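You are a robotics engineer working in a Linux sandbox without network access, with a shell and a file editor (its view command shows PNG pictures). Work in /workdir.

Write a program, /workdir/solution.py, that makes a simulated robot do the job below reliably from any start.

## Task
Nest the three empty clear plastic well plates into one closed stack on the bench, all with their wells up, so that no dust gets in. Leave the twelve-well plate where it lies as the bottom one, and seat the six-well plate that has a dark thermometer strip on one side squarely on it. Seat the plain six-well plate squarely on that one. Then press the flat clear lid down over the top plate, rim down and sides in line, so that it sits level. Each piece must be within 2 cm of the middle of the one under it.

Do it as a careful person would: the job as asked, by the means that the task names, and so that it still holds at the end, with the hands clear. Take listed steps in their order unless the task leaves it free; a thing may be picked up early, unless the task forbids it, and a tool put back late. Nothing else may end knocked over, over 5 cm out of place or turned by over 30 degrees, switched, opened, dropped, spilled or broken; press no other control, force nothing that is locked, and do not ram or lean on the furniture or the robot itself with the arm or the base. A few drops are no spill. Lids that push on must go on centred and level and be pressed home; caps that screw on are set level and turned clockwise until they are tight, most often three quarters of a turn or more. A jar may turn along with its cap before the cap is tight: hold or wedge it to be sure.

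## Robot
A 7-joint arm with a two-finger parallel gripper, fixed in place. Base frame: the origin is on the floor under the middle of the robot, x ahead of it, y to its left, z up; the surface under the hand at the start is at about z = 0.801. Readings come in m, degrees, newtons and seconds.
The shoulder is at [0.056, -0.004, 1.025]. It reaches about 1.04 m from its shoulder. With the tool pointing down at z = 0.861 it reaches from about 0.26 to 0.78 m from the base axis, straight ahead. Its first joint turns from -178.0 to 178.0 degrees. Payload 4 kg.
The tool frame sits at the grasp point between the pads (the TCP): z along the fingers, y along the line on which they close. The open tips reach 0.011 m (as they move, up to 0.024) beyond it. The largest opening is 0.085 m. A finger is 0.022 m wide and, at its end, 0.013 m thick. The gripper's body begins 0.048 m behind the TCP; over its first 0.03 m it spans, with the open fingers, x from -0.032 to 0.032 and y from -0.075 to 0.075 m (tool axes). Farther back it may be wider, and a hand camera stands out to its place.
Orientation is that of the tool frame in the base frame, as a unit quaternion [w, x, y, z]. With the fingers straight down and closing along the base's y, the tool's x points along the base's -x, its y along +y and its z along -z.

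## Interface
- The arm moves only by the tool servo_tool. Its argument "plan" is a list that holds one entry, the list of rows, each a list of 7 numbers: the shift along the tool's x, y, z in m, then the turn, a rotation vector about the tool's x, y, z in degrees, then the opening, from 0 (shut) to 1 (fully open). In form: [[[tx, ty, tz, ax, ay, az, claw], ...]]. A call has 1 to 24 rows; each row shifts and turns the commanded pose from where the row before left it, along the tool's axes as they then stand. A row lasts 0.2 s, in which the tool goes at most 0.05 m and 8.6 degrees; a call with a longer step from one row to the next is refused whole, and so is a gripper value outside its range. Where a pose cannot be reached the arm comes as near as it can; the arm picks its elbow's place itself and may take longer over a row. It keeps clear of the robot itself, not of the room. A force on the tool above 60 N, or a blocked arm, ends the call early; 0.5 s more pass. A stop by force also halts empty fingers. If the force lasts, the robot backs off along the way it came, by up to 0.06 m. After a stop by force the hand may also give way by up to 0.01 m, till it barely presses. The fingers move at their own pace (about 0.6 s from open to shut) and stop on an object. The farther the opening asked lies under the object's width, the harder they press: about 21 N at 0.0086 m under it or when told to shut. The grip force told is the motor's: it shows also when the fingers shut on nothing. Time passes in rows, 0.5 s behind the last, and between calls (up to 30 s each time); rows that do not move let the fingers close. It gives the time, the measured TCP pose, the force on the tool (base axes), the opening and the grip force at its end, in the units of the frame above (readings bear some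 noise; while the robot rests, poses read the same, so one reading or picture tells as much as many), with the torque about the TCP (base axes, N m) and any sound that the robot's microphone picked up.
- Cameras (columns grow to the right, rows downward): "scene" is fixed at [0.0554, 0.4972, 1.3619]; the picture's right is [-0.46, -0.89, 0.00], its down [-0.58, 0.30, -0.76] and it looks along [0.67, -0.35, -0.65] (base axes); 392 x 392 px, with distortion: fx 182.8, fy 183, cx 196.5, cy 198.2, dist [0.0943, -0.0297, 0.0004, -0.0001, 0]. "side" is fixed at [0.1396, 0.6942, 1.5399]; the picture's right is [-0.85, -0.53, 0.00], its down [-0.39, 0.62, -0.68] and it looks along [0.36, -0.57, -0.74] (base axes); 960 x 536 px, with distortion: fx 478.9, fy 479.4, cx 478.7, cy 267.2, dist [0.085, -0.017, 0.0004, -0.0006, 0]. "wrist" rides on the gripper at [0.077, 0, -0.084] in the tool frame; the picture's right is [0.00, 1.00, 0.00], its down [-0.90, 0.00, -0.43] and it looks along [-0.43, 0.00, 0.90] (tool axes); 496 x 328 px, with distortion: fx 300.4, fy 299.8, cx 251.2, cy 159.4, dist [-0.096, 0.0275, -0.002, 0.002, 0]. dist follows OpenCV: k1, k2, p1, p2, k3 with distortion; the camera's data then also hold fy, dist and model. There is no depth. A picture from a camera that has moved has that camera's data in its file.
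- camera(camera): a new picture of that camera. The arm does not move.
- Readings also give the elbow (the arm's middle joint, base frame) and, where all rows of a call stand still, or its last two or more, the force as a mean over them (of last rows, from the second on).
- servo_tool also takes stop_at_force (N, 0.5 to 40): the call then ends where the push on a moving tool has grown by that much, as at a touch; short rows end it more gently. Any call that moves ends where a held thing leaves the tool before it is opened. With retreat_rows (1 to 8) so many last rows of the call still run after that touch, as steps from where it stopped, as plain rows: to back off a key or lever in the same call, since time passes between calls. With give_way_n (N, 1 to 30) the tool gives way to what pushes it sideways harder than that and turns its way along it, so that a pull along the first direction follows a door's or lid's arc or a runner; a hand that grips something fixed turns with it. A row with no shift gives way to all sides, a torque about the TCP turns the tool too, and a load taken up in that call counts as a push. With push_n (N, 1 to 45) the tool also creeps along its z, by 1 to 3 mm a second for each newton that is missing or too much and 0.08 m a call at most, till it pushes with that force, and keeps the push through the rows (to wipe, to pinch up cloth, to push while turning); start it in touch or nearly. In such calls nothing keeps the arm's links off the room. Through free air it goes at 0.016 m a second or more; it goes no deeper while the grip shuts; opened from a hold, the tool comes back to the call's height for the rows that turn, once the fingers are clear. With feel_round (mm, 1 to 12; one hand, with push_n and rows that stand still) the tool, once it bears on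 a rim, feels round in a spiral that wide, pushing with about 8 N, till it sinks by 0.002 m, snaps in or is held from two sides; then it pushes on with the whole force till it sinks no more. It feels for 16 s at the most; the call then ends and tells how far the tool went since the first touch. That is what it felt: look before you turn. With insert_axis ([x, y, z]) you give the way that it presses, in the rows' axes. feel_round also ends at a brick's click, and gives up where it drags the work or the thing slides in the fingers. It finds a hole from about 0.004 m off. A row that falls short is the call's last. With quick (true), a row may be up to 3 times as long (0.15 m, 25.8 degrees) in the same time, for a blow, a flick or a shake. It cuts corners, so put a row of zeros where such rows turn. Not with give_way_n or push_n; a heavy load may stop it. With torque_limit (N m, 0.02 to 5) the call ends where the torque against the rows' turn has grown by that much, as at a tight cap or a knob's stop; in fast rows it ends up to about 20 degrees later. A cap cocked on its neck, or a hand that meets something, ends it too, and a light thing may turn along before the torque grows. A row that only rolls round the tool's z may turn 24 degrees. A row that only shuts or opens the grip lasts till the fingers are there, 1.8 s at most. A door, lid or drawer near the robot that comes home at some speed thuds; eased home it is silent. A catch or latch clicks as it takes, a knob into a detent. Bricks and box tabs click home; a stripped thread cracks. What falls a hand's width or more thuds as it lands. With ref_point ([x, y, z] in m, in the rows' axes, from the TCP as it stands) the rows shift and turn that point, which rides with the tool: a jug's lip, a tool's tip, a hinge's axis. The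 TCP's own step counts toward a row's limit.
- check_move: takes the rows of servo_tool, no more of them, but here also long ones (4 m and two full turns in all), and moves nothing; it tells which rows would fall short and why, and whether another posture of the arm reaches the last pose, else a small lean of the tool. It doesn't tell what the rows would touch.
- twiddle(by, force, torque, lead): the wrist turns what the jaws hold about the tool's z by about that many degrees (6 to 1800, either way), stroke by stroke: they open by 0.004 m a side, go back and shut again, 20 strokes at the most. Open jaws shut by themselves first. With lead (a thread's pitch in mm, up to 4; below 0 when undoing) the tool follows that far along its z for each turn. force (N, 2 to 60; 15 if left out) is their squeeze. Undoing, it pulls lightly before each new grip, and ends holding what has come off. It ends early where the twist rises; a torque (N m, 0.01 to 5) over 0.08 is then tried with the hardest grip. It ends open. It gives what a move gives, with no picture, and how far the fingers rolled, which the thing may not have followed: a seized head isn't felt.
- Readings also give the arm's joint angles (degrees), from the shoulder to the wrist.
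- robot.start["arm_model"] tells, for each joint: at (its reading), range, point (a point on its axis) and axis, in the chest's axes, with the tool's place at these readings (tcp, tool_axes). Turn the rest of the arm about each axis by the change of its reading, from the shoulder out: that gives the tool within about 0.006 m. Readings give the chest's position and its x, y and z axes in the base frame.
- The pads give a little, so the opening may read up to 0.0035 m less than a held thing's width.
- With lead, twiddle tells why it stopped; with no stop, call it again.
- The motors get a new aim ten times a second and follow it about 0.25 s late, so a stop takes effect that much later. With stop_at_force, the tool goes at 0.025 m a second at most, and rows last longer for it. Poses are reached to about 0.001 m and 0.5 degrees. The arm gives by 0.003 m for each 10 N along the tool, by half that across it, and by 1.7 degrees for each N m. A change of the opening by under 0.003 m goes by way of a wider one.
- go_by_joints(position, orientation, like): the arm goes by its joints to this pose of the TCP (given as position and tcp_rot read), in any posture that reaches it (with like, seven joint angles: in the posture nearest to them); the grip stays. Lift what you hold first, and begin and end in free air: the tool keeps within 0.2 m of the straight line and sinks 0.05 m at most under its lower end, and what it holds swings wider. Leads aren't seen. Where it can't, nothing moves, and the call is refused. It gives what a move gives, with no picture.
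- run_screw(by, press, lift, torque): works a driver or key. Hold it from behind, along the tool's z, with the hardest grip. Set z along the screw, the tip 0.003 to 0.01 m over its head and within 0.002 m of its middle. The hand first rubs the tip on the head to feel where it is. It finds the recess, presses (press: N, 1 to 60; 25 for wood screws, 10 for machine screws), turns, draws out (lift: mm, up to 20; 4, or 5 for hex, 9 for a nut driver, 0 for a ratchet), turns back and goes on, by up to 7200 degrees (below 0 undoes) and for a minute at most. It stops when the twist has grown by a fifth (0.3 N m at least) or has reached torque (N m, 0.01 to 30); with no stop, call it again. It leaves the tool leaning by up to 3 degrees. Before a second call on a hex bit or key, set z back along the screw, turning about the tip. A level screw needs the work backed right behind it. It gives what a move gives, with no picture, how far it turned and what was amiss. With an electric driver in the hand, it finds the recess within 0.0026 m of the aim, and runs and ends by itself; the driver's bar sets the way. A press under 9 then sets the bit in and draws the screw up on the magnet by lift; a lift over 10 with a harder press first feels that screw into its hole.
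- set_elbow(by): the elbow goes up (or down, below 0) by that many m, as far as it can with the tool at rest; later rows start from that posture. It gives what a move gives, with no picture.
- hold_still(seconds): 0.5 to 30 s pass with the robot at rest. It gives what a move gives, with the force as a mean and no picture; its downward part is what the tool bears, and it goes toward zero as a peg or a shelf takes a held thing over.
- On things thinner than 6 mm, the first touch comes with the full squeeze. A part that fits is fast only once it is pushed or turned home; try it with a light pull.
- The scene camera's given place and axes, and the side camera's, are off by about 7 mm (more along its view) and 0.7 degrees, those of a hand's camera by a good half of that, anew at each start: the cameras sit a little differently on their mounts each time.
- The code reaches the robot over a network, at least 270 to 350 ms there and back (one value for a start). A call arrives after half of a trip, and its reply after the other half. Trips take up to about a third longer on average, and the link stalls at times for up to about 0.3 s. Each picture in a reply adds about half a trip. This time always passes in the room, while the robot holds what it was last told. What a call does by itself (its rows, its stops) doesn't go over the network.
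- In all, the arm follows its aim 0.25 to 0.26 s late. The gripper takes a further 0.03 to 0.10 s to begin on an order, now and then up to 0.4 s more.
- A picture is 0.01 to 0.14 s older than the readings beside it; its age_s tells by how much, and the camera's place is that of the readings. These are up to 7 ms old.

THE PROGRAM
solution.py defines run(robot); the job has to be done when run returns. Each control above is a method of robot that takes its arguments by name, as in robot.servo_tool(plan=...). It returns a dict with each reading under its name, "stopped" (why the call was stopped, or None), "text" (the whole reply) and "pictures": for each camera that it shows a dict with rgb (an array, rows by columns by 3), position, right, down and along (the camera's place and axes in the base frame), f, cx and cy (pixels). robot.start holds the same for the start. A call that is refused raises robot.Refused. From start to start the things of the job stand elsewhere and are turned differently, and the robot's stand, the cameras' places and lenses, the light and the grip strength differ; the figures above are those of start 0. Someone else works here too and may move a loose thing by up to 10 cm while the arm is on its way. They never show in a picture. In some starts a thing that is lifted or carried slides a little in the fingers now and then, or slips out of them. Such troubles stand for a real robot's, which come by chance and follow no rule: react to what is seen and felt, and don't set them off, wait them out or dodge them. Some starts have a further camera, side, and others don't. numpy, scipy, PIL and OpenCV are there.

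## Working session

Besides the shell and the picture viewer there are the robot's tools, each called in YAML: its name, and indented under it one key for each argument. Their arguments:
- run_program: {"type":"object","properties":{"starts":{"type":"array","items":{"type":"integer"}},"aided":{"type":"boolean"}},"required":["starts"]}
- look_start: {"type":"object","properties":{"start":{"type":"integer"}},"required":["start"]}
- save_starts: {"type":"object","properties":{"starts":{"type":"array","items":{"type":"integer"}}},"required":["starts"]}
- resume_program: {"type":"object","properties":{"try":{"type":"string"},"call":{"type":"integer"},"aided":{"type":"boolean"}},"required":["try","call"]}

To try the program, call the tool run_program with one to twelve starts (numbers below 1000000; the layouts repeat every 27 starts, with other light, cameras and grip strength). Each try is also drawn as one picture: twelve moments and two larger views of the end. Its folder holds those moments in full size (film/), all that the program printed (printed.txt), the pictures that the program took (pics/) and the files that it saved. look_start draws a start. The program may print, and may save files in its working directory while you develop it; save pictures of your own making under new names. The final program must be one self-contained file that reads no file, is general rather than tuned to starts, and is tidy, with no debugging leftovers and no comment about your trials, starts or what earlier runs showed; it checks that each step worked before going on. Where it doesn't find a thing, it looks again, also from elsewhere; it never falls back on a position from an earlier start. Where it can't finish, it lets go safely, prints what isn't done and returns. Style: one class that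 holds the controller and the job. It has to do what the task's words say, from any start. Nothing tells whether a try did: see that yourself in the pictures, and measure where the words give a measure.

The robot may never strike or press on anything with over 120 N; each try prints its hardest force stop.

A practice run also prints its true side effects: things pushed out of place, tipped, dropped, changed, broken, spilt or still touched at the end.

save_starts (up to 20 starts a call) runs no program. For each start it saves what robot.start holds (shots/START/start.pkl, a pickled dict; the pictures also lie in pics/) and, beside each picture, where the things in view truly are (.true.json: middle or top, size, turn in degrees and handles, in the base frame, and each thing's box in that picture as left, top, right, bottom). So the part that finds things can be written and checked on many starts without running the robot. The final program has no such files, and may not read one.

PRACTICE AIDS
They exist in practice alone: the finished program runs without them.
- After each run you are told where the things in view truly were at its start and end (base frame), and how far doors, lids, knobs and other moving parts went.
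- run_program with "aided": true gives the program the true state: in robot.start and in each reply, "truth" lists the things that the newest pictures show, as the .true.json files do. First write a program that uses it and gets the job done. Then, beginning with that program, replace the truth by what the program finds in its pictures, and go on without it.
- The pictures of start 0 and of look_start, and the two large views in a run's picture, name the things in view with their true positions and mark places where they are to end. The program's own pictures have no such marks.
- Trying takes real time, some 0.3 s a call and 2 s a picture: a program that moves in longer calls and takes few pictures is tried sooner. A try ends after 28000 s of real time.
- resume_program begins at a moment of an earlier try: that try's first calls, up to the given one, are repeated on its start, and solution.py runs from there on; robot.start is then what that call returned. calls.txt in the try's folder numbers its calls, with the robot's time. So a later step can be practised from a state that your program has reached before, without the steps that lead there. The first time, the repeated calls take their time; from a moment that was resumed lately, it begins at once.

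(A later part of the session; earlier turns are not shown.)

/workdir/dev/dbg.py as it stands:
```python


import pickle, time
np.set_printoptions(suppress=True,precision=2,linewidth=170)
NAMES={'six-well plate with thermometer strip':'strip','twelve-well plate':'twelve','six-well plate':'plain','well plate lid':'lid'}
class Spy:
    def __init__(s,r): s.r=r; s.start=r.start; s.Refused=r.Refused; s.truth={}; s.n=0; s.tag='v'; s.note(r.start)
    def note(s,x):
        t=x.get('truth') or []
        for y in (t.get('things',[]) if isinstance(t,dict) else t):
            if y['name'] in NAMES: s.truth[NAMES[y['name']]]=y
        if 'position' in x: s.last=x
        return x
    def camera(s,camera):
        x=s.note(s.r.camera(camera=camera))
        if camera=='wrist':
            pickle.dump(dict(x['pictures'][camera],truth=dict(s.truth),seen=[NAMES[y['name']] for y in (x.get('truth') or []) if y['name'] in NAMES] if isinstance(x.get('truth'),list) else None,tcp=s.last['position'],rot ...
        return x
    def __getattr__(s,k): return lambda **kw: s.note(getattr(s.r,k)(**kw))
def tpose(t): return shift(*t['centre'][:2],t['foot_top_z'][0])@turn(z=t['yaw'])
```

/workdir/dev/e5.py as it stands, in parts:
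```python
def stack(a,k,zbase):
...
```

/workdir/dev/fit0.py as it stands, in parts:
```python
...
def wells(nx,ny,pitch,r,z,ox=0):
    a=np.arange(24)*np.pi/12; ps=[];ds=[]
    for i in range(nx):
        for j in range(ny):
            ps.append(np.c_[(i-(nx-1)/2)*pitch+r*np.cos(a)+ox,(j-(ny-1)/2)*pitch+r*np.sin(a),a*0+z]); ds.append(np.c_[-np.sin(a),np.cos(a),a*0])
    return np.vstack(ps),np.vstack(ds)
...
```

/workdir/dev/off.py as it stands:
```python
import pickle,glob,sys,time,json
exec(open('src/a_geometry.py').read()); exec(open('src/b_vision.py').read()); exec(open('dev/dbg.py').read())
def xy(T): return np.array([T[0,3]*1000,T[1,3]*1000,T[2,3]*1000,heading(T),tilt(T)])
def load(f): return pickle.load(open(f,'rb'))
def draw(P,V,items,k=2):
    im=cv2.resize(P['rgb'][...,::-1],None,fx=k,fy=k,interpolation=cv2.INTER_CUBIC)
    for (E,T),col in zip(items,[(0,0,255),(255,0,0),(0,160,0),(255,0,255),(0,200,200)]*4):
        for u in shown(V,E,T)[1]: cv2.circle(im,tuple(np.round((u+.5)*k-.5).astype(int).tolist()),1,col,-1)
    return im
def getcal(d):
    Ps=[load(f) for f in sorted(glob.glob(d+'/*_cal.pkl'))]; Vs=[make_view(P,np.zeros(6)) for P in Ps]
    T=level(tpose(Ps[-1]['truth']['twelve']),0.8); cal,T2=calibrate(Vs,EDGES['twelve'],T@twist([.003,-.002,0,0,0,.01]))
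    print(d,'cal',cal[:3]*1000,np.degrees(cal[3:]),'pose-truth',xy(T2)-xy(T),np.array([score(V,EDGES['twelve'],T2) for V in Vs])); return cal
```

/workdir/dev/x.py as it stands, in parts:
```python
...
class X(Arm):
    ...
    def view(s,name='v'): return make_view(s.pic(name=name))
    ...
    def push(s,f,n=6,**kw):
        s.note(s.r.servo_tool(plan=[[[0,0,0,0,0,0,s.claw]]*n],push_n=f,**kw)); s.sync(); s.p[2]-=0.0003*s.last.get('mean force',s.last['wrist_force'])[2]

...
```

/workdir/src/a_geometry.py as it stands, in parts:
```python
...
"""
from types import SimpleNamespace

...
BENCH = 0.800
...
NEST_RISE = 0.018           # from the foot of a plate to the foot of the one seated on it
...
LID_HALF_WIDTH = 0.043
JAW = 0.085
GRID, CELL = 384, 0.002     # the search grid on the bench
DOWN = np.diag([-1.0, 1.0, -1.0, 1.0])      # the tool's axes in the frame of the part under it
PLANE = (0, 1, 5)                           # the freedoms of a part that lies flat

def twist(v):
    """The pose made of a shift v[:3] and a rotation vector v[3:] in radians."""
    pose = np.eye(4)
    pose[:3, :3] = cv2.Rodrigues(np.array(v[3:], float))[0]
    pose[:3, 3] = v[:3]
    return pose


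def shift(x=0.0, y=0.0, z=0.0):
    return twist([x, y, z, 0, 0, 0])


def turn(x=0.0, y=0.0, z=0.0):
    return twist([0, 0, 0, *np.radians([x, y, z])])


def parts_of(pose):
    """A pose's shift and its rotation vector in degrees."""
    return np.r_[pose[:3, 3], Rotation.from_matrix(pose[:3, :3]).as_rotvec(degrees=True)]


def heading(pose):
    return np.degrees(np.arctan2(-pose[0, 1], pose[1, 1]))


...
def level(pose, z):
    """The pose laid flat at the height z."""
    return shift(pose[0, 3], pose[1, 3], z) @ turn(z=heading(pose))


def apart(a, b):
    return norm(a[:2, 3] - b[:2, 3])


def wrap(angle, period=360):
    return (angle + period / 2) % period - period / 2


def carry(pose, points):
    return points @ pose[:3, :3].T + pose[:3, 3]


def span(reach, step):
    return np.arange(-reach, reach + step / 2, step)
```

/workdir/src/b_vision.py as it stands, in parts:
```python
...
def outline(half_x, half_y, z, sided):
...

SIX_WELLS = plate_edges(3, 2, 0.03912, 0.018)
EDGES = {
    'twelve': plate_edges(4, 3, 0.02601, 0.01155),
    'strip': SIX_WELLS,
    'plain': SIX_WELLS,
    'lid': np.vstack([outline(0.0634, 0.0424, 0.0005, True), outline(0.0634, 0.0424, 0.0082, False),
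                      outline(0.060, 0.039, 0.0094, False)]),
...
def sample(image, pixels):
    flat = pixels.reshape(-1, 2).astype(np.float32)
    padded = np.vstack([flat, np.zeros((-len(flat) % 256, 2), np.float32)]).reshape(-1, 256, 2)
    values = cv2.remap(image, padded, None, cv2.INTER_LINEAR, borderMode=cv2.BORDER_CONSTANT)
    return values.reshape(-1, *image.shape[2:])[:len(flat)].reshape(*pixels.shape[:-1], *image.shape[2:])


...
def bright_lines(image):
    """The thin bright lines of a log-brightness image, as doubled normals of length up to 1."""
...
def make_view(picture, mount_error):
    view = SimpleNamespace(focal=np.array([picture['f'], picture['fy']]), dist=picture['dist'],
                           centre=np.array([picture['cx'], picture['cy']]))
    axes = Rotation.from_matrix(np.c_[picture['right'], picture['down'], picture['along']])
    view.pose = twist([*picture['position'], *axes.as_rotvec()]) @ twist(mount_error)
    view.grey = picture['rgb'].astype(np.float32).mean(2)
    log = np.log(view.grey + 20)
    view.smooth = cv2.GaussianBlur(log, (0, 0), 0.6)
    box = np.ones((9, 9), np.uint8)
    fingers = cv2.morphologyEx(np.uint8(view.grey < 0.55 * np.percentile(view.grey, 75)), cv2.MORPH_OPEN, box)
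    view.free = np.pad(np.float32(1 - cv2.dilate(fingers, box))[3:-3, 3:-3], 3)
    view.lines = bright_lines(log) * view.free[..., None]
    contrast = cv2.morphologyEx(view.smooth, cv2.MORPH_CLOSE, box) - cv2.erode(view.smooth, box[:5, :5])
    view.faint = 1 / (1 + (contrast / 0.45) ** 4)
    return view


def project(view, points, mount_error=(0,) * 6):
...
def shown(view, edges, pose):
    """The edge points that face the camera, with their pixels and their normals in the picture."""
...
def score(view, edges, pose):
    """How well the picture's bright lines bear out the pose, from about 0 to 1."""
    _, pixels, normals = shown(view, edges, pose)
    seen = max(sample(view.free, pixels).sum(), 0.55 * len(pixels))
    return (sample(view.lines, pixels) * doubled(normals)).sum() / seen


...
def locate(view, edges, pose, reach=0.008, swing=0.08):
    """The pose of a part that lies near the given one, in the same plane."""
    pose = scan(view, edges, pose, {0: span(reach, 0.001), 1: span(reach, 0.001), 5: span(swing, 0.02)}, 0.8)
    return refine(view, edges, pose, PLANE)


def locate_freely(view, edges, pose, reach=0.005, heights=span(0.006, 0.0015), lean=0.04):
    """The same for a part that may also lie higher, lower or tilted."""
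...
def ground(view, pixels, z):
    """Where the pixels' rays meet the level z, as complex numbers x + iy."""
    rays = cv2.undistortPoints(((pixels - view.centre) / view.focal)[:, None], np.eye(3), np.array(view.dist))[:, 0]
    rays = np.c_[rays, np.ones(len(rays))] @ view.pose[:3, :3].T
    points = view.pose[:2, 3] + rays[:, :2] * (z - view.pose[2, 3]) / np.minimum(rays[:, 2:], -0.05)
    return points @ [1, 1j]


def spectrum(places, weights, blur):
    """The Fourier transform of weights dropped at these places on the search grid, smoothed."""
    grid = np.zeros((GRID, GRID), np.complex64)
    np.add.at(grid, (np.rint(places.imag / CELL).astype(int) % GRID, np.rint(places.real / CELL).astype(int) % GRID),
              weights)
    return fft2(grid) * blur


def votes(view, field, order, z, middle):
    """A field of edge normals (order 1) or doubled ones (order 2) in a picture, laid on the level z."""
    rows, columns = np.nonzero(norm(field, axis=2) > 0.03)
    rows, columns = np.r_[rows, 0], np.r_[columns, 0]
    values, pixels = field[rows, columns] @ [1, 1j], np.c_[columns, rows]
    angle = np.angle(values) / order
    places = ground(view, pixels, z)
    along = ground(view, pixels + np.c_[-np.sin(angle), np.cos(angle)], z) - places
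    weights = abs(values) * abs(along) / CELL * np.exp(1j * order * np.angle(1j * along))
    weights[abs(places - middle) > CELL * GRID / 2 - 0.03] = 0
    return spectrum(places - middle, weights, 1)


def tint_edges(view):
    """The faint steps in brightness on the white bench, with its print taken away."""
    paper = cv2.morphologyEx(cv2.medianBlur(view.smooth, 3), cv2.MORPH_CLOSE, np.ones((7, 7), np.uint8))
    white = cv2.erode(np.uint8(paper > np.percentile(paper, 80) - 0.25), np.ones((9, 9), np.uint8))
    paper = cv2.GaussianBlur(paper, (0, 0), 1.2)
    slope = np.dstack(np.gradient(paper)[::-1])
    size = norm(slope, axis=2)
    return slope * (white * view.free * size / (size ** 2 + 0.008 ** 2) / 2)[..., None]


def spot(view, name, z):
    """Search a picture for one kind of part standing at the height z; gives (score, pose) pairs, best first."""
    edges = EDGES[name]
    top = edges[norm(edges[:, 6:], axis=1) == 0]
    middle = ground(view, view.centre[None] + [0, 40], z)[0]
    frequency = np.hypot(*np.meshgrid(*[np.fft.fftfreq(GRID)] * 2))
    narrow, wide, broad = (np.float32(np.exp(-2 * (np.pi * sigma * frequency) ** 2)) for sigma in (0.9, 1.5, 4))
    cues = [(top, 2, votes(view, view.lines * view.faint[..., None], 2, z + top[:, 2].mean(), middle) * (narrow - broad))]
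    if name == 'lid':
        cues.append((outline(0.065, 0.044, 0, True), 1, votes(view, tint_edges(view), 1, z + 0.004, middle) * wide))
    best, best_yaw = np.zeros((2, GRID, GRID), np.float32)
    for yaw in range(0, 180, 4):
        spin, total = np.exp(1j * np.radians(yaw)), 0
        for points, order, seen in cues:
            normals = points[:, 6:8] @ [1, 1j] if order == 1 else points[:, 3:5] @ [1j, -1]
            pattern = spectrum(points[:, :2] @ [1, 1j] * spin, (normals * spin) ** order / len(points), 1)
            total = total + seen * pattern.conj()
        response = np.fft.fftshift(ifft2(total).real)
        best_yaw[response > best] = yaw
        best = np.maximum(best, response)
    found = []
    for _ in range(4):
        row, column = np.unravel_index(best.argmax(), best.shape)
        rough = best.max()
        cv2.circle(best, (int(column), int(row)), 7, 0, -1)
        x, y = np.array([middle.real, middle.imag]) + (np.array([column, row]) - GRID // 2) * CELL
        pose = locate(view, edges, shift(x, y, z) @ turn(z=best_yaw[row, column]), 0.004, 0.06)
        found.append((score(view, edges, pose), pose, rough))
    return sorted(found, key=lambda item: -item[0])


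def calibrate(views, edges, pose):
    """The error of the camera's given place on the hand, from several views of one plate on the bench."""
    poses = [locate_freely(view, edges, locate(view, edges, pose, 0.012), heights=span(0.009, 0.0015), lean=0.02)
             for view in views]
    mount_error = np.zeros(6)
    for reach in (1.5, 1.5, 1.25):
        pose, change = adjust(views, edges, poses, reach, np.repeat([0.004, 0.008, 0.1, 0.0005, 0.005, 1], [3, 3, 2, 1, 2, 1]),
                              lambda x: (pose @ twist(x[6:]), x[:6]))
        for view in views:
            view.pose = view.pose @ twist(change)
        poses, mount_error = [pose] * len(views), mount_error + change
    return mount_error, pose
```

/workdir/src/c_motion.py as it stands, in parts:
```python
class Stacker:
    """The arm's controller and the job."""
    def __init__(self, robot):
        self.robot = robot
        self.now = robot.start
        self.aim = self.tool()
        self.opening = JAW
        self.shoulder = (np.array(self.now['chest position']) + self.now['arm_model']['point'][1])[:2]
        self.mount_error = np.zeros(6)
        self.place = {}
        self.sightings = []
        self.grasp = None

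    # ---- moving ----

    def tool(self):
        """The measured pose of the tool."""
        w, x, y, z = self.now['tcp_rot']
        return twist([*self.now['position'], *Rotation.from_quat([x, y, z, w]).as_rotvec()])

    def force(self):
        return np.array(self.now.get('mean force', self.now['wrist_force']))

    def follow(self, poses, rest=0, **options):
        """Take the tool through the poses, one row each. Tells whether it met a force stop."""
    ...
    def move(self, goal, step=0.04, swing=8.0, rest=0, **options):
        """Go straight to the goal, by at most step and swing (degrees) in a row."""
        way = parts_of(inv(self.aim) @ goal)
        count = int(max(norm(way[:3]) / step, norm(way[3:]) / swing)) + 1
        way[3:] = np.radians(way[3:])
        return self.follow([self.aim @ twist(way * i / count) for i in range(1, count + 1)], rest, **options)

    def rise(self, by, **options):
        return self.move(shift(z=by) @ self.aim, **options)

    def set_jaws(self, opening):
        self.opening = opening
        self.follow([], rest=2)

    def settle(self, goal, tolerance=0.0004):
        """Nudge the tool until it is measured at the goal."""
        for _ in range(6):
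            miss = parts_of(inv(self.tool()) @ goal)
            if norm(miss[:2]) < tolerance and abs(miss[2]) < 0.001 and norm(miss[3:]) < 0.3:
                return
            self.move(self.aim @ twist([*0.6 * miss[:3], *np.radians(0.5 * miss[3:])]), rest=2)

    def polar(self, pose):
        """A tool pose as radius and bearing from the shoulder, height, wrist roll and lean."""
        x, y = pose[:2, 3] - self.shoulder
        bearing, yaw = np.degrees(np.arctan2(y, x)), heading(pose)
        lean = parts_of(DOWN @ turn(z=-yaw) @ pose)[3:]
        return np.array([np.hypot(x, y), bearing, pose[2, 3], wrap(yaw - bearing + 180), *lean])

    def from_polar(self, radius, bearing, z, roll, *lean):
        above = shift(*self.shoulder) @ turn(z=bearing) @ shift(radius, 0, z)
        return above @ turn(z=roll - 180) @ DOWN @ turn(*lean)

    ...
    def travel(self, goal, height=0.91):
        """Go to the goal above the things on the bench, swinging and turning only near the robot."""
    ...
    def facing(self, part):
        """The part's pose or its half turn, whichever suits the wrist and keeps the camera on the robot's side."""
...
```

View /workdir/v/a.png

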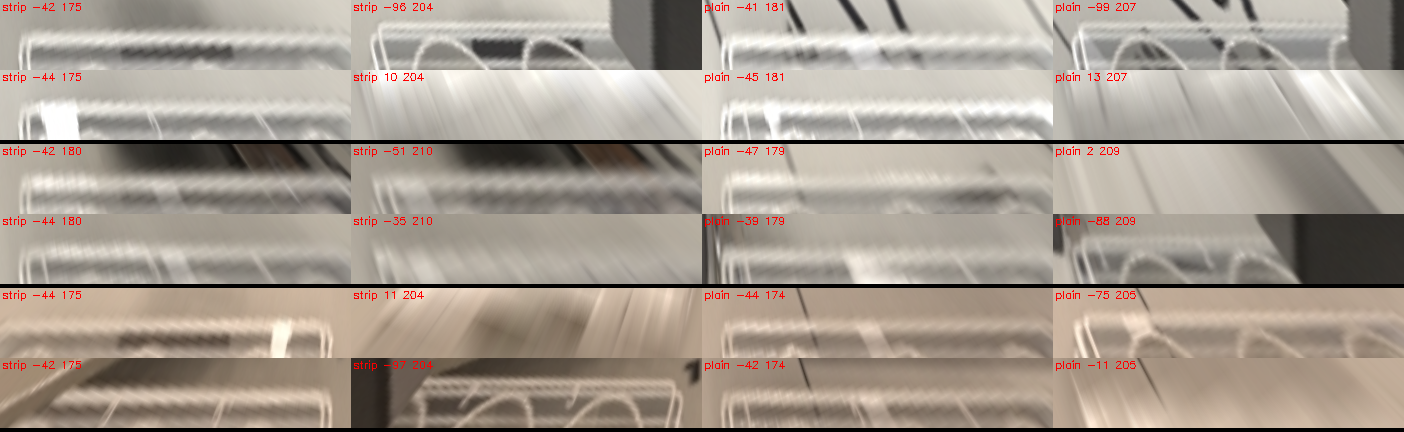

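```bash
cd /workdir; python3 - <<'EOF'
s=open('src/b_vision.py').read()
b=s.index('def calibrate(')
new='''def strip_signs(view, pose):
    """For each long side of a plate: how much darker its middle is than its flanks, and how well it is seen."""
    signs = []
    x = span(0.038, 0.001)
    middle, flanks = abs(x) < 0.019, (x < -0.026, x > 0.026)
    for side in (-1, 1):
        foot, mid, head = (project(view, carry(pose, np.c_[x, 0 * x + side * 0.043, 0 * x + z]))
                           for z in (0.001, 0.0045, 0.008))
        along = (mid[-1] - mid[0]) / norm(mid[-1] - mid[0])
        height = abs((head - foot).mean(0) @ [along[1], -along[0]])
        shade = sample(view.smooth, mid)
        darker = min(np.median(shade[flank]) for flank in flanks) - np.percentile(shade[middle], 65)
        clear = all(sample(view.free, mid[flank]).mean() > 0.7 for flank in flanks)
        signs.append((darker, clear * np.clip(height - 2, 0, 5)))
    return np.array(signs)


'''
s=s[:b]+new+s[b:]
open('src/b_vision.py','w').write(s)
EOF
cat > dev/t8.py <<'EOF'
exec(open('dev/off.py').read())
for d in sys.argv[1:]:
    cal=getcal(d); truth=load(sorted(glob.glob(d+'/*.pkl'))[-1])['truth']
    for k in ('strip','plain'):
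        o=[]
        for f in sorted(glob.glob(d+f'/*.pkl')):
            P=load(f); V=make_view(P,cal); T=locate(V,EDGES[k],level(tpose(truth[k]),.8),.003,.02); s=score(V,EDGES[k],T)
            if s>0.25: o.append(np.r_[int(f.split('/')[-1][:3]),strip_signs(V,T).ravel()])
        print(k,' | '.join('%d: %.2f(%.1f) %.2f(%.1f)'%tuple(x) for x in o))
EOF
python3 dev/t8.py runs/016_start14 runs/016_start20 runs/016_start2
```

```text
runs/016_start14 cal [-2.89 -1.49 -3.76] [ 0.25  0.69 -0.26] pose-truth [ 0.36  0.91 -0.07  0.56  0.2 ] [0.88 0.71 0.71 0.79]
strip 0: 0.00(0.0) -0.04(2.0) | 9: 0.36(1.0) 0.01(0.0) | 10: 0.56(1.7) -0.00(0.8) | 11: 0.57(1.3) 0.00(0.6) | 12: 0.15(0.8) -5.46(0.0) | 17: 0.00(0.0) -0.73(0.0) | 18: 0.64(4.1) -0.04(2.4) | 19: 0.00(0.0) -5.15(0.0) | 22: 0.25(0.7) -0.03(0.8) | 23: 0.40(2.1) -0.06(0.0)
plain 1: 0.00(0.0) -0.03(2.1) | 7: -0.22(1.8) -0.01(0.7) | 8: -0.12(1.8) 0.04(1.1) | 9: -1.18(0.0) -0.06(2.0) | 12: -0.04(1.5) -0.02(1.2) | 13: -0.07(1.5) -0.09(0.6) | 24: -0.10(0.5) -0.00(0.7) | 25: -0.18(2.2) -0.01(0.0)
runs/016_start20 cal [ 2.3   1.16 -6.87] [-0.24 -0.37 -0.07] pose-truth [ 0.21 -0.54 -0.12  0.38  0.22] [0.77 0.55 0.65 0.72]
strip 1: 0.00(0.0) -0.01(0.0) | 2: -0.09(0.0) -0.02(0.0) | 6: 0.31(0.0) -0.12(1.4) | 7: 0.15(0.0) -0.06(0.0) | 8: 0.00(0.0) -5.14(0.0) | 14: 0.00(0.0) -0.06(0.0) | 15: 0.35(0.0) -0.29(0.7) | 22: -0.08(0.0) -0.06(0.4) | 23: -0.05(0.0) -0.02(0.0)
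plain 4: -0.01(2.7) -5.14(0.0) | 5: -0.05(1.4) -0.11(2.0) | 6: -0.30(0.0) -0.11(1.1) | 16: -0.13(0.7) -0.08(1.5) | 24: -0.19(0.7) -0.30(0.5) | 25: -0.42(0.0) -0.85(0.0)
runs/016_start2 cal [-0.82 -1.94 -0.82] [0.62 0.05 0.18] pose-truth [-1.27 -0.19  0.04  0.18  0.29] [0.59 0.62 0.6  0.7 ]
strip 9: 0.69(0.9) -0.22(1.8) | 10: 0.85(1.5) -0.29(2.1) | 11: 0.82(1.1) -0.53(0.0) | 12: -4.50(0.0) -0.24(1.7) | 22: 0.22(0.8) -0.03(0.0) | 23: 0.19(0.0) -0.40(2.2)
plain 1: 0.00(0.0) -0.03(1.1) | 7: -0.02(0.0) -0.02(0.0) | 8: -0.04(1.6) -0.01(0.5) | 9: -5.24(0.0) -0.08(2.7) | 12: -0.04(0.0) -0.01(1.7) | 13: -0.04(0.0) -0.09(0.9) | 14: -0.54(0.3) 0.00(0.0) | 17: 0.00(0.0) -0.60(0.0) | 18: -5.13(0.0) -0.02(1.7) | 24: -0.04(0.8) -0.09(0.7) | 25: -0.14(1.2) -0.01(0.0)
```

```bash
cd /workdir; python3 - <<'EOF'
s=open('src/b_vision.py').read()
a=s.index('def tint_edges('); b=s.index('def calibrate(')
new='''def tint_edges(view):
    """The sharp but faint steps in brightness on the white bench."""
    white = cv2.erode(np.uint8(view.paper > np.percentile(view.paper, 80) - 0.25), np.ones((9, 9), np.uint8))
    sharp = cv2.GaussianBlur(view.paper, (0, 0), 1.2) - cv2.GaussianBlur(view.paper, (0, 0), 5)
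    slope = np.dstack(np.gradient(sharp)[::-1])
    size = norm(slope, axis=2)
    return slope * (white * view.free * size / (size ** 2 + 0.007 ** 2) / 2)[..., None]


def tint(view, pose):
    """How far the bench is a little darker inside the lid's outline than outside it, from 0 to 1."""
    inside, outside = (project(view, carry(pose, LID_SIDES[:, :3] + d * LID_SIDES[:, 6:])) for d in (-0.008, 0.008))
    step = sample(view.paper, outside) - sample(view.paper, inside)
    white = sample(view.paper, inside) > np.percentile(view.paper, 80) - 0.3
    return np.mean(np.clip(step / 0.06, 0, 1) * (step < 0.18) * white)


def likeness(view, name, pose):
    """The score of a pose, leaning on what tells this kind of part from the others."""
    edges = EDGES[name]
    if name == 'lid':
        return score(view, edges, pose) + 0.3 * tint(view, pose)
    overall = score(view, edges, pose)
    return min(overall, 1.5 * score(view, edges[edges[:, 2] > 0.02], pose))


def spot(view, name, z, avoid=()):
    """Search a picture for one kind of part standing at the height z; gives (likeness, pose) pairs, best first."""
    edges = EDGES[name]
    top = edges[norm(edges[:, 6:], axis=1) == 0]
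    middle = ground(view, view.centre[None] + [0, 40], z)[0]
    frequency = np.hypot(*np.meshgrid(*[np.fft.fftfreq(GRID)] * 2))
    narrow, wide, broad = (np.float32(np.exp(-2 * (np.pi * sigma * frequency) ** 2)) for sigma in (0.9, 1.5, 4))
    lines = votes(view, view.lines * view.faint[..., None], 2, z + top[:, 2].mean(), middle)
    cues = [(top, top[:, 3:5] @ [1j, -1], 2, lines * (narrow - broad))]
    if name == 'lid':
        cues.append((LID_SIDES, LID_SIDES[:, 6:8] @ [1, 1j], 1, votes(view, tint_edges(view), 1, z + 0.004, middle) * wide))
    best, best_yaw = np.zeros((2, GRID, GRID))
    for yaw in range(0, 180, 4):
        spin = np.exp(1j * np.radians(yaw))
        product = sum(seen * spectrum(points[:, :2] @ [1, 1j] * spin, (normals * spin) ** order / len(points)).conj()
                      for points, normals, order, seen in cues)
        response = np.fft.fftshift(ifft2(product).real)
        best_yaw[response > best] = yaw
        best = np.maximum(best, response)
    steps = (np.arange(GRID) - GRID // 2) * CELL
    places, found = middle + steps + 1j * steps[:, None], []
    for pose in avoid:
        best[abs(places - complex(*pose[:2, 3])) < 0.065] = 0
    while len(found) < 3 and best.max() > 0.05:
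        near = abs(places - places.flat[best.argmax()]) < 0.075
        rivals, trials = best * near, []
        while len(trials) < 3 and rivals.max() > 0.6 * best.max():
            place, yaw = places.flat[rivals.argmax()], best_yaw.flat[rivals.argmax()]
            rivals[abs(places - place) < 0.012] = 0
            pose = locate(view, edges, shift(place.real, place.imag, z) @ turn(z=yaw), 0.005, 0.06)
            trials.append((likeness(view, name, pose), pose))
        found.append(max(trials, key=itemgetter(0)))
        best[near] = 0
    return sorted(found, key=itemgetter(0), reverse=True)


def strip_signs(view, pose):
    """For each long side of a plate: how much darker its middle is than its flanks, and how well it is seen."""
    signs, x = [], span(0.038, 0.001)
    for side in (-1, 1):
        foot, middle, head = (project(view, carry(pose, np.c_[x, 0 * x + side * 0.043, 0 * x + z]))
                              for z in (0.001, 0.0045, 0.008))
        along = (middle[-1] - middle[0]) / norm(middle[-1] - middle[0])
        height = abs((head - foot).mean(0) @ [along[1], -along[0]])
        shade = sample(view.smooth, middle)
        flanks = min(np.median(shade[x < -0.026]), np.median(shade[x > 0.026]))
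        in_sight = flanks > np.percentile(view.smooth, 80) - 0.8
        signs.append((np.clip(flanks - np.percentile(shade[abs(x) < 0.019], 65), 0, 0.4),
                      in_sight * np.clip(height - 1.8, 0, 2)))
    return np.array(signs)


'''
s=s[:a]+new+s[b:]
s=s.replace("def spectrum(places, weights, blur):","def spectrum(places, weights):").replace("on the search grid, smoothed.","on the search grid.").replace("fft2(grid) * blur","fft2(grid)").replace("spectrum(places - middle, weights, 1)","spectrum(places - middle, weights)")
s=s.replace("SIX_WELLS = plate","LID_SIDES = outline(0.0645, 0.0435, 0.004, True)\nSIX_WELLS = plate")
a=s.index("    view.grey = "); b=s.index("    return view\n")
s=s[:a]+'''    grey = picture['rgb'].astype(np.float32).mean(2)
    log, box = np.log(grey + 20), np.ones((9, 9), np.uint8)
    fingers = cv2.morphologyEx(np.uint8(grey < 0.55 * np.percentile(grey, 75)), cv2.MORPH_OPEN, box)
    view.free = np.pad(np.float32(1 - cv2.dilate(fingers, box))[3:-3, 3:-3], 3)
    view.lines = bright_lines(log) * view.free[..., None]
    view.smooth = cv2.GaussianBlur(log, (0, 0), 0.6)
    view.paper = cv2.morphologyEx(cv2.medianBlur(view.smooth, 3), cv2.MORPH_CLOSE, box[:7, :7])     # without its print
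    view.faint = 1 / (1 + ((view.paper - cv2.erode(view.smooth, box[:5, :5])) / 0.45) ** 4)         # away from print
'''+s[b:]
open('src/b_vision.py','w').write(s)
s=open('src/a_geometry.py').read()
s=s.replace("from types import","from itertools import cycle, islice\nfrom operator import itemgetter\nfrom types import")
open('src/a_geometry.py','w').write(s)
EOF
cat > dev/t5.py <<'EOF'
exec(open('dev/off.py').read())
for d in sys.argv[1:]:
    t=time.time(); cal=getcal(d); R={}
    truth=load(sorted(glob.glob(d+'/*.pkl'))[-1])['truth']; TP={k:tpose(v) for k,v in truth.items()}
    for f in sorted(glob.glob(d+'/*.pkl')):
        if 'cal' in f or '2.pkl' in f: continue
        far=f[-6:-4] in('in','ut','ng') and 'ain' not in f; i=f.split('/')[-1][1:3]
        P=load(f); V=make_view(P,np.zeros(6) if far else cal)
        for kind,names in (('twelve',['twelve']),('plain',['plain','strip']),('lid',['lid'])):
            fo=spot(V,kind,0.8,[TP[k] for k in TP if k!='lid'] if kind=='lid' else ())
            for n in names:
                vis=sample(V.free,shown(V,EDGES[n],TP[n])[1]).mean()
                hit=[s for s,T in fo if apart(T,TP[n])<0.012 and abs(wrap(heading(T)-heading(TP[n]),180))<5]
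                if vis>0.7 or hit: R.setdefault(n,[]).append(i+':'+('%.2f'%max(hit) if hit else 'MISS'))
            for s,T in fo:
                if min(apart(T,TP[n]) for n in names)>0.07 and s>0.13: R.setdefault('fp '+kind,[]).append(i+':%.2f'%s)
    for k in sorted(R): print('  ',k,*R[k])
    print('%.1fs'%(time.time()-t))
EOF
python3 dev/t5.py runs/016_start14 runs/016_start20 runs/016_start2;python3 dev/t8.py runs/016_start20
```

```text
runs/016_start14 cal [-2.89 -1.49 -3.76] [ 0.25  0.69 -0.26] pose-truth [ 0.36  0.91 -0.07  0.56  0.2 ] [0.88 0.71 0.71 0.79]
   fp lid 01:0.19 04:0.15 08:0.16 09:0.20 09:0.20 09:0.16 11:0.20 12:0.19 24:0.20
   fp plain 01:0.15 07:0.18 08:0.20 08:0.17 09:0.17 10:0.24 10:0.23 11:0.19 12:0.18 22:0.48 22:0.14 24:0.51 24:0.27
   fp twelve 10:0.15 21:0.32
   lid 07:0.35 14:MISS 26:0.54
   plain 07:0.54 08:0.47 09:0.44 12:0.30 13:0.27 24:0.86
   strip 00:0.37 09:0.47 10:0.70 11:0.44 12:0.55 22:0.70
   twelve 00:0.45 01:0.38 10:0.74 11:0.51 12:0.48 21:0.70 22:0.62
49.5s
runs/016_start20 cal [ 2.3   1.16 -6.87] [-0.24 -0.37 -0.07] pose-truth [ 0.21 -0.54 -0.12  0.38  0.22] [0.77 0.55 0.65 0.72]
   fp lid 00:0.13 02:0.16 03:0.14 04:0.14 05:0.19 06:0.17 06:0.16 06:0.15 09:0.16 12:0.17 13:0.17 15:0.13 16:0.13 21:0.32 21:0.25 22:0.34 24:0.15
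   fp plain 05:0.17 06:0.18 07:0.38 07:0.15 16:0.21 16:0.16 21:0.15 22:0.40 22:0.23 24:0.31 24:0.28
   fp twelve 21:0.36
   lid 04:MISS 26:0.62
   plain 04:0.35 05:0.34 06:0.35 16:0.35 24:0.53
   strip 02:0.33 06:0.35 07:0.45 14:0.36 15:0.27 16:MISS 22:0.66
   twelve 01:0.38 02:0.35 03:0.39 14:0.51 15:0.32 16:0.32 21:0.71
50.0s
runs/016_start2 cal [-0.82 -1.94 -0.82] [0.62 0.05 0.18] pose-truth [-1.27 -0.19  0.04  0.18  0.29] [0.59 0.62 0.6  0.7 ]
   fp lid 04:0.14 08:0.18 08:0.16 09:0.17 09:0.15 09:0.13 10:0.25 21:0.26 21:0.20 24:0.35 24:0.26 24:0.25
   fp plain 02:0.14 07:0.19 07:0.15 08:0.15 09:0.23 10:0.31 10:0.27 11:0.18 12:0.22 14:0.15 21:0.15 21:0.13 22:0.48 22:0.13 24:0.49 24:0.23
   fp twelve 07:0.13 08:0.15 21:0.33 21:0.20 24:0.15 24:0.14
   lid 06:0.33 07:MISS 14:MISS 15:0.38 26:0.84
   plain 07:0.48 08:0.36 09:0.50 12:0.22 13:0.36 14:0.51 24:0.81
   strip 09:0.62 10:0.60 11:0.45 12:0.61 22:0.68
   twelve 00:0.44 01:0.36 02:0.64 07:0.35 08:0.63 12:0.28 13:0.37 14:0.51 21:0.80
50.9s
runs/016_start20 cal [ 2.3   1.16 -6.87] [-0.24 -0.37 -0.07] pose-truth [ 0.21 -0.54 -0.12  0.38  0.22] [0.77 0.55 0.65 0.72]
strip 1: 0.00(0.0) 0.00(0.0) | 2: 0.00(0.0) 0.00(0.0) | 6: 0.31(0.0) 0.00(1.6) | 7: 0.15(0.3) 0.00(0.0) | 8: 0.00(0.0) 0.00(0.0) | 14: 0.00(0.0) 0.00(0.0) | 15: 0.35(0.0) 0.00(0.9) | 22: 0.00(0.9) 0.00(0.6) | 23: 0.00(0.4) 0.00(0.0)
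plain 4: 0.00(2.0) 0.00(0.0) | 5: 0.00(1.6) 0.00(2.0) | 6: 0.00(0.1) 0.00(1.3) | 16: 0.00(0.9) 0.00(1.7) | 24: 0.00(0.9) 0.00(0.7) | 25: 0.00(0.0) 0.00(0.0)
```

```bash
cd /workdir; python3 - <<'EOF'
s=open('src/b_vision.py').read()
s=s.replace('''        found.append(max(trials, key=itemgetter(0)))
        best[near] = 0
''','''        fit, pose = max(trials, key=itemgetter(0))
        if not any(overlap(pose, other) for other in [*avoid, *(item[1] for item in found if item[0] > fit)]):
            found.append((fit, pose))
        best[near] = 0
''').replace("    while len(found) < 3 and best.max() > 0.05:\n","    for _ in range(3):\n        if best.max() < 0.05:\n            break\n")
open('src/b_vision.py','w').write(s)
s=open('src/a_geometry.py').read()
s=s.replace('''def span(''','''def overlap(a, b):
    """Whether two parts would cover some of the same ground."""
    points = carry(inv(b) @ a, np.array([[x, y, 0] for x in span(0.06, 0.02) for y in span(0.04, 0.02)]))
    return bool((abs(points[:, :2]) < [0.055, 0.035]).all(1).any())


def span(''')
s=s.replace("from itertools","from collections import deque\nfrom itertools")
s=s.replace("JAW = 0.085\n","JAW = 0.085\nREACH = 0.70                # from the shoulder, with the tool upright\n")
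s=s.replace("PLANE = (0, 1, 5) ","TITLES = {'twelve': 'twelve-well plate', 'strip': 'six-well plate with the strip',\n          'plain': 'plain six-well plate', 'lid': 'lid'}\nPLANE = (0, 1, 5) ")
open('src/a_geometry.py','w').write(s)
s=open('src/c_motion.py').read()
a=s.index("        self.mount_error = "); b=s.index("    # ---- moving")
s=s[:a]+'''        self.mount = inv(self.aim) @ make_view(robot.start['pictures']['wrist'], np.zeros(6)).pose
        self.mount_error = np.zeros(6)
        self.views = deque(maxlen=12)
        self.stations = cycle(self.survey_poses())
        self.hints = []             # (likeness, name, pose) from wide views, not yet looked at closely
        self.place = {}             # the last known pose of each part
        self.stack = ['twelve']
        self.held, self.grasp = None, None      # the part in the hand, and its pose in the tool's frame

'''+s[b:]
s=s.replace('''    def polar(self''','''    def press(self, newtons, poses=(), rest=5):
        """Push straight down with this force while going through the poses."""
        self.follow(poses, rest, push_n=newtons, insert_axis=(-self.aim[2, :3]).tolist())
        self.aim = shift(z=-0.0003 * self.force()[2]) @ self.aim

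    def polar(self''')
open('src/c_motion.py','w').write(s)
EOF
cat > src/d_find.py <<'EOF'
    # ---- finding ----

    def view(self):
        self.views.append(make_view(self.robot.camera(camera='wrist')['pictures']['wrist'], self.mount_error))
        return self.views[-1]

    def survey_poses(self):
        """Three different rounds of views over all of the bench that the arm can reach."""
        for offset, lower, roll in ((0, 0, 0), (0.5, 0.02, 20), (-0.25, 0.01, -20)):
            for bearing in np.arange(55, -60, -27) + 27 * offset:
                yield self.from_polar(0.48, bearing, 0.985 - lower, roll, 0, 5, 0)
            for bearing in np.arange(62, -70, -18) + 18 * offset:
                yield self.from_polar(0.56, bearing, 0.945 - lower, roll, 0, 45, 0)

    def height_of(self, name):
        return BENCH + NEST_RISE * (self.stack.index(name) if name in self.stack else 0)

    def others(self, name):
        """The places that other parts are known to take up."""
        return [pose for other, pose in self.place.items()
                if other not in (name, self.held) and not (name in self.stack and other in self.stack)]

    def take_hints(self, wanted):
        """Note what a wide view shows of the wanted part and of those not yet seen."""
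        view = self.view()
        names = {wanted} | {name for name in ('twelve', 'plain', 'lid') if name not in self.place}
        if 'strip' in names:
            names.discard('plain')
        for name in names:
            for fit, pose in spot(view, name, self.height_of(name), self.others(name)):
                if fit > 0.2 and self.polar(pose @ DOWN)[0] < 0.88:
                    self.hints.append((fit, name, pose))
                    print('   hint', name, '%.2f' % fit, xy(pose))  #D

    def best_hints(self, name, least):
        while True:
            hints = [hint for hint in self.hints if EDGES[hint[1]] is EDGES[name] and hint[0] > least
                     and abs(hint[2][2, 3] - self.height_of(name)) < 0.005]
            if not hints:
                return
            pose = max(hints, key=itemgetter(0))[2]
            self.hints = [hint for hint in self.hints if EDGES[hint[1]] is not EDGES[name] or apart(hint[2], pose) > 0.03]
            yield pose

    def guesses(self, name):
        """Where a part may be: where it was last seen, near there, or anywhere on the bench."""
        if name in self.place:
            yield self.place[name]
            radius, bearing = self.polar(self.place[name] @ DOWN)[:2]
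            self.travel(self.from_polar(np.clip(radius, 0.3, 0.56), bearing, 1.0, 0, 0,
                                        np.interp(radius, [0.3, 0.56, 0.7], [20, 20, 45]), 0))
            self.take_hints(name)
            yield from self.best_hints(name, 0.25)
        for count, station in enumerate(islice(self.stations, 39)):
            yield from self.best_hints(name, 0.3 if count < 13 else 0.2)
            self.travel(station)
            self.take_hints(name)

    def look_over(self, pose, aside=(0, 0)):
        """A close view of a part; one that is out of reach is seen from the robot's side."""
        goal = level(pose, pose[2, 3]) @ shift(*aside, 0.085) @ DOWN
        radius, bearing, z, roll = self.polar(goal)[:4]
        if radius > REACH + 0.02:
            roll = np.copysign(165, self.roll())
        self.travel(self.from_polar(min(radius, REACH), bearing, z, roll, 0, 0, 0))
        return self.view()

    def inspect(self, name, guess):
        """The pose of such a part at or near the guess, measured from right over it, or None."""
        z, misses = self.height_of(name), 0
        for _ in range(5):
            guess = self.facing(level(guess, z))
            view = self.look_over(guess, (-0.03 * misses, 0))
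            found = spot(view, name, z, self.others(name))
            print('   inspect', name, [('%.2f' % f, xy(p)) for f, p in found])  #D
            if not found or found[0][0] < 0.38:
                if misses or not found or found[0][0] < 0.22:
                    return None
                misses += 1
                continue
            pose = min((pose for fit, pose in found if fit > 0.8 * found[0][0]), key=lambda pose: apart(pose, guess))
            off = wrap(heading(pose) - heading(guess), 180)
            pose = pose @ turn(z=heading(guess) + off - heading(pose))
            if apart(pose, guess) < 0.02 and abs(off) < 10:
                return pose
            guess = pose
        return None

    def has_strip(self, pose):
        """Whether a six-well plate bears the dark strip; looks at its long sides until both have been seen well."""
        radius = self.polar(pose @ DOWN)[0]
        for aside in ((0, 0.075), (0, -0.075), (-0.03, 0.11), (-0.03, -0.11), None):
            signs = np.zeros((1, 2, 2))
            for view in self.views:
                seen = locate(view, SIX_WELLS, pose, 0.003, 0.02)
                if likeness(view, 'strip', seen) > 0.28:
                    signs = np.vstack([signs, [strip_signs(view, seen)]])
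            weights = signs[..., 1].sum(0)
            darker = (signs[..., 0] * signs[..., 1]).sum(0) / np.maximum(weights, 1e-6)
            print('   strip', darker, weights)  #D
            if aside is None or ((darker > 0.2) & (weights > 2)).any() or ((darker < 0.05) & (weights > 2)).all():
                return darker.max() > 0.1
            goal = self.polar(pose @ shift(*aside, 0.09) @ DOWN)
            goal[0] = min(goal[0], max(radius - 0.01, 0.55), REACH)
            self.travel(self.from_polar(*goal))
            self.view()

    def find(self, name):
        for guess in self.guesses(name):
            pose = self.inspect(name, guess)
            if pose is None:
                continue
            self.hints = [hint for hint in self.hints if not overlap(hint[2], pose)]
            unsure = name == 'strip' and name not in self.stack and (
                name not in self.place or apart(pose, self.place[name]) > 0.02)
            if unsure:
                last_view, over = self.views[-1], self.aim
                if not self.has_strip(pose):
                    self.place['plain'] = pose
                    continue
                if self.views[-1] is not last_view:
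                    self.travel(over)
                    self.view()
            self.place[name] = pose
            return pose
        raise LookupError(f'the {TITLES[name]} was not found')

    def calibrate(self):
        """Learn how the camera sits on the hand from four views of the twelve-well plate."""
        for _ in range(3):
            pose, views = self.find('twelve'), []
            radius, bearing = self.polar(pose @ DOWN)[:2]
            side = 1 if self.roll() > 0 else -1
            for roll, x, y, z in ((150, 0, 0, 0.89), (90, 0, 0.04, 0.93), (30, 0.02, -0.04, 0.91), (-30, 0, 0, 0.89)):
                self.travel(self.from_polar(radius, bearing, z, side * roll, 0, 0, 0) @ shift(x, y), height=0.89)
                views.append(self.view())
            error, pose = calibrate(views, EDGES['twelve'], pose)
            print('   cal', error[:3] * 1e3, np.degrees(error[3:]), np.array([score(view, EDGES['twelve'], pose) for view in views]))  #D
            if min(score(view, EDGES['twelve'], pose) for view in views) > 0.35:
                self.mount_error, self.place['twelve'] = error, pose
                self.views.clear()
                return
        raise LookupError('the views of the twelve-well plate do not agree')

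EOF
cat > src/e_plates.py <<'EOF'
    # ---- handling ----

    def tool_in(self, view):
        """The tool's pose at the moment of a picture."""
        return view.pose @ inv(self.mount @ twist(self.mount_error))

    def measure_grasp(self, view):
        """Bring the held part's pose in the hand up to date."""
        tool, edges = self.tool_in(view), EDGES[self.held]
        pose = locate_freely(view, edges, tool @ self.grasp)
        print('   grasp %.2f' % score(view, edges, pose), parts_of(DOWN @ inv(tool) @ pose) * [1e3, 1e3, 1e3, 1, 1, 1])  #D
        if score(view, edges, pose) < 0.33:
            raise RuntimeError(f'the {TITLES[self.held]} is not where it should be in the hand')
        self.grasp = inv(tool) @ pose

    def take_plate(self, name, pose):
        """Pinch the wall between the plate's two middle wells."""
        self.opening = 0.026
        self.move(pose @ shift(z=0.052) @ DOWN, rest=2)
        if self.move(pose @ shift(z=0.031) @ DOWN, step=0.005, stop_at_force=4):
            raise RuntimeError('the fingers did not go into the wells')
        self.set_jaws(0.0155)
        self.set_jaws(0.0)
        self.log('shut')  #D
        if not 0.009 < self.now['gripper_width'] < 0.017:
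            raise RuntimeError('the fingers missed the plate')
        self.held, self.grasp = name, inv(self.tool()) @ pose
        self.measure_grasp(self.view())
        self.rise(0.008, step=0.004)

    def seat_plate(self):
        """Lower the held plate on to the stack and work it in under a light push."""
        for _ in range(3):
            base = self.find(self.stack[-1])
            self.measure_grasp(self.views[-1])
            seat = base @ shift(z=NEST_RISE) @ inv(self.grasp)
            self.move(shift(z=0.008) @ seat, step=0.02, rest=2)
            self.settle(shift(z=0.006) @ seat)
            self.log('above', seat)  #D
            if not self.rise(-0.011, step=0.002, stop_at_force=3):
                continue
            self.log('touch', seat)  #D
            self.press(6)
            self.log('press', seat)  #D
            for radius in (0.0012, 0.0022, None):
                if self.tool()[2, 3] - seat[2, 3] < 0.0005:
                    self.place[self.held] = base @ shift(z=NEST_RISE)
                    return
                if radius:
                    angles = np.linspace(0, 2 * np.pi, 13)
                    self.press(6, [shift(radius * np.cos(a), radius * np.sin(a)) @ self.aim for a in angles] + [self.aim])
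                    self.log('circle', seat)  #D
            self.rise(0.012, step=0.004)
        raise RuntimeError(f'the {TITLES[self.held]} did not drop into its seat')

    def release_plate(self):
        self.move(self.tool())
        self.held = None
        self.set_jaws(0.026)
        self.rise(0.025, step=0.008)
        self.opening = JAW

    def misfit(self, name):
        """How a part lies on the top plate of the stack, as a shift and turn from that plate's frame."""
        view, under = self.look_over(self.place[name]), self.stack[-1]
        base = locate(view, EDGES[under], self.place[under], 0.006, 0.04)
        pose = locate_freely(view, EDGES[name], base @ shift(z=NEST_RISE))
        print('   misfit %.2f %.2f' % (score(view, EDGES[under], base), score(view, EDGES[name], pose)), parts_of(inv(base) @ pose) * [1e3, 1e3, 1e3, 1, 1, 1])  #D
        self.place[under], self.place[name] = base, pose
        return parts_of(inv(base) @ pose)

EOF
cat >> dev/dbg.py <<'EOF'
def xy(T): return np.array([T[0,3]*1000,T[1,3]*1000,T[2,3]*1000,heading(T)]).round(1)
def log(s,tag,ref=None):
    ref=s.aim if ref is None else ref; d=parts_of(DOWN@inv(ref)@s.tool()@DOWN)*[1e3,1e3,1e3,1,1,1]; R=(ref@DOWN)[:3,:3]
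    print('%5.0f %-8s'%(s.now['time'],tag),d.round(1),'F',(s.force()@R).round(1),'M',(np.array(s.now['moment'])@R).round(2),'w %.1f'%(s.now['gripper_width']*1e3),'STOP' if s.now['stopped'] else '',*[s.now[k] for k in s.now if 'sound' in k or 'heard' in k])
def told(s,*names):
    t=s.robot.truth
    print('      TRUE',*['%s %s %s t%s %s'%(n,np.round(np.array(t[n]['centre'])*1e3).astype(int),t[n]['yaw'],t[n]['tilt'],t[n]['foot_top_z']) for n in names if n in t])
try: Stacker.log=log; Stacker.told=told
except NameError: pass
EOF
sed -i '/^def xy(T)/d' dev/off.py
cat > dev/g2.py <<'EOF'
def run(robot):
    r=Spy(robot); s=Stacker(r)
    s.calibrate()
    for name in ('strip','plain'):
        pose=s.find(name); s.take_plate(name,pose); s.seat_plate(); s.release_plate(); s.misfit(name); s.stack.append(name); s.told(*s.stack)
    s.find('lid'); s.told('lid'); s.log('end')
    print('STATE',repr(dict(err=s.mount_error.tolist(),place={k:v.round(6).tolist() for k,v in s.place.items()})),file=open('state.txt','w'))
EOF
cat src/[a-e]_*.py dev/dbg.py dev/g2.py > solution.py; python3 -c "import solution"
```

```text
(no output)
```

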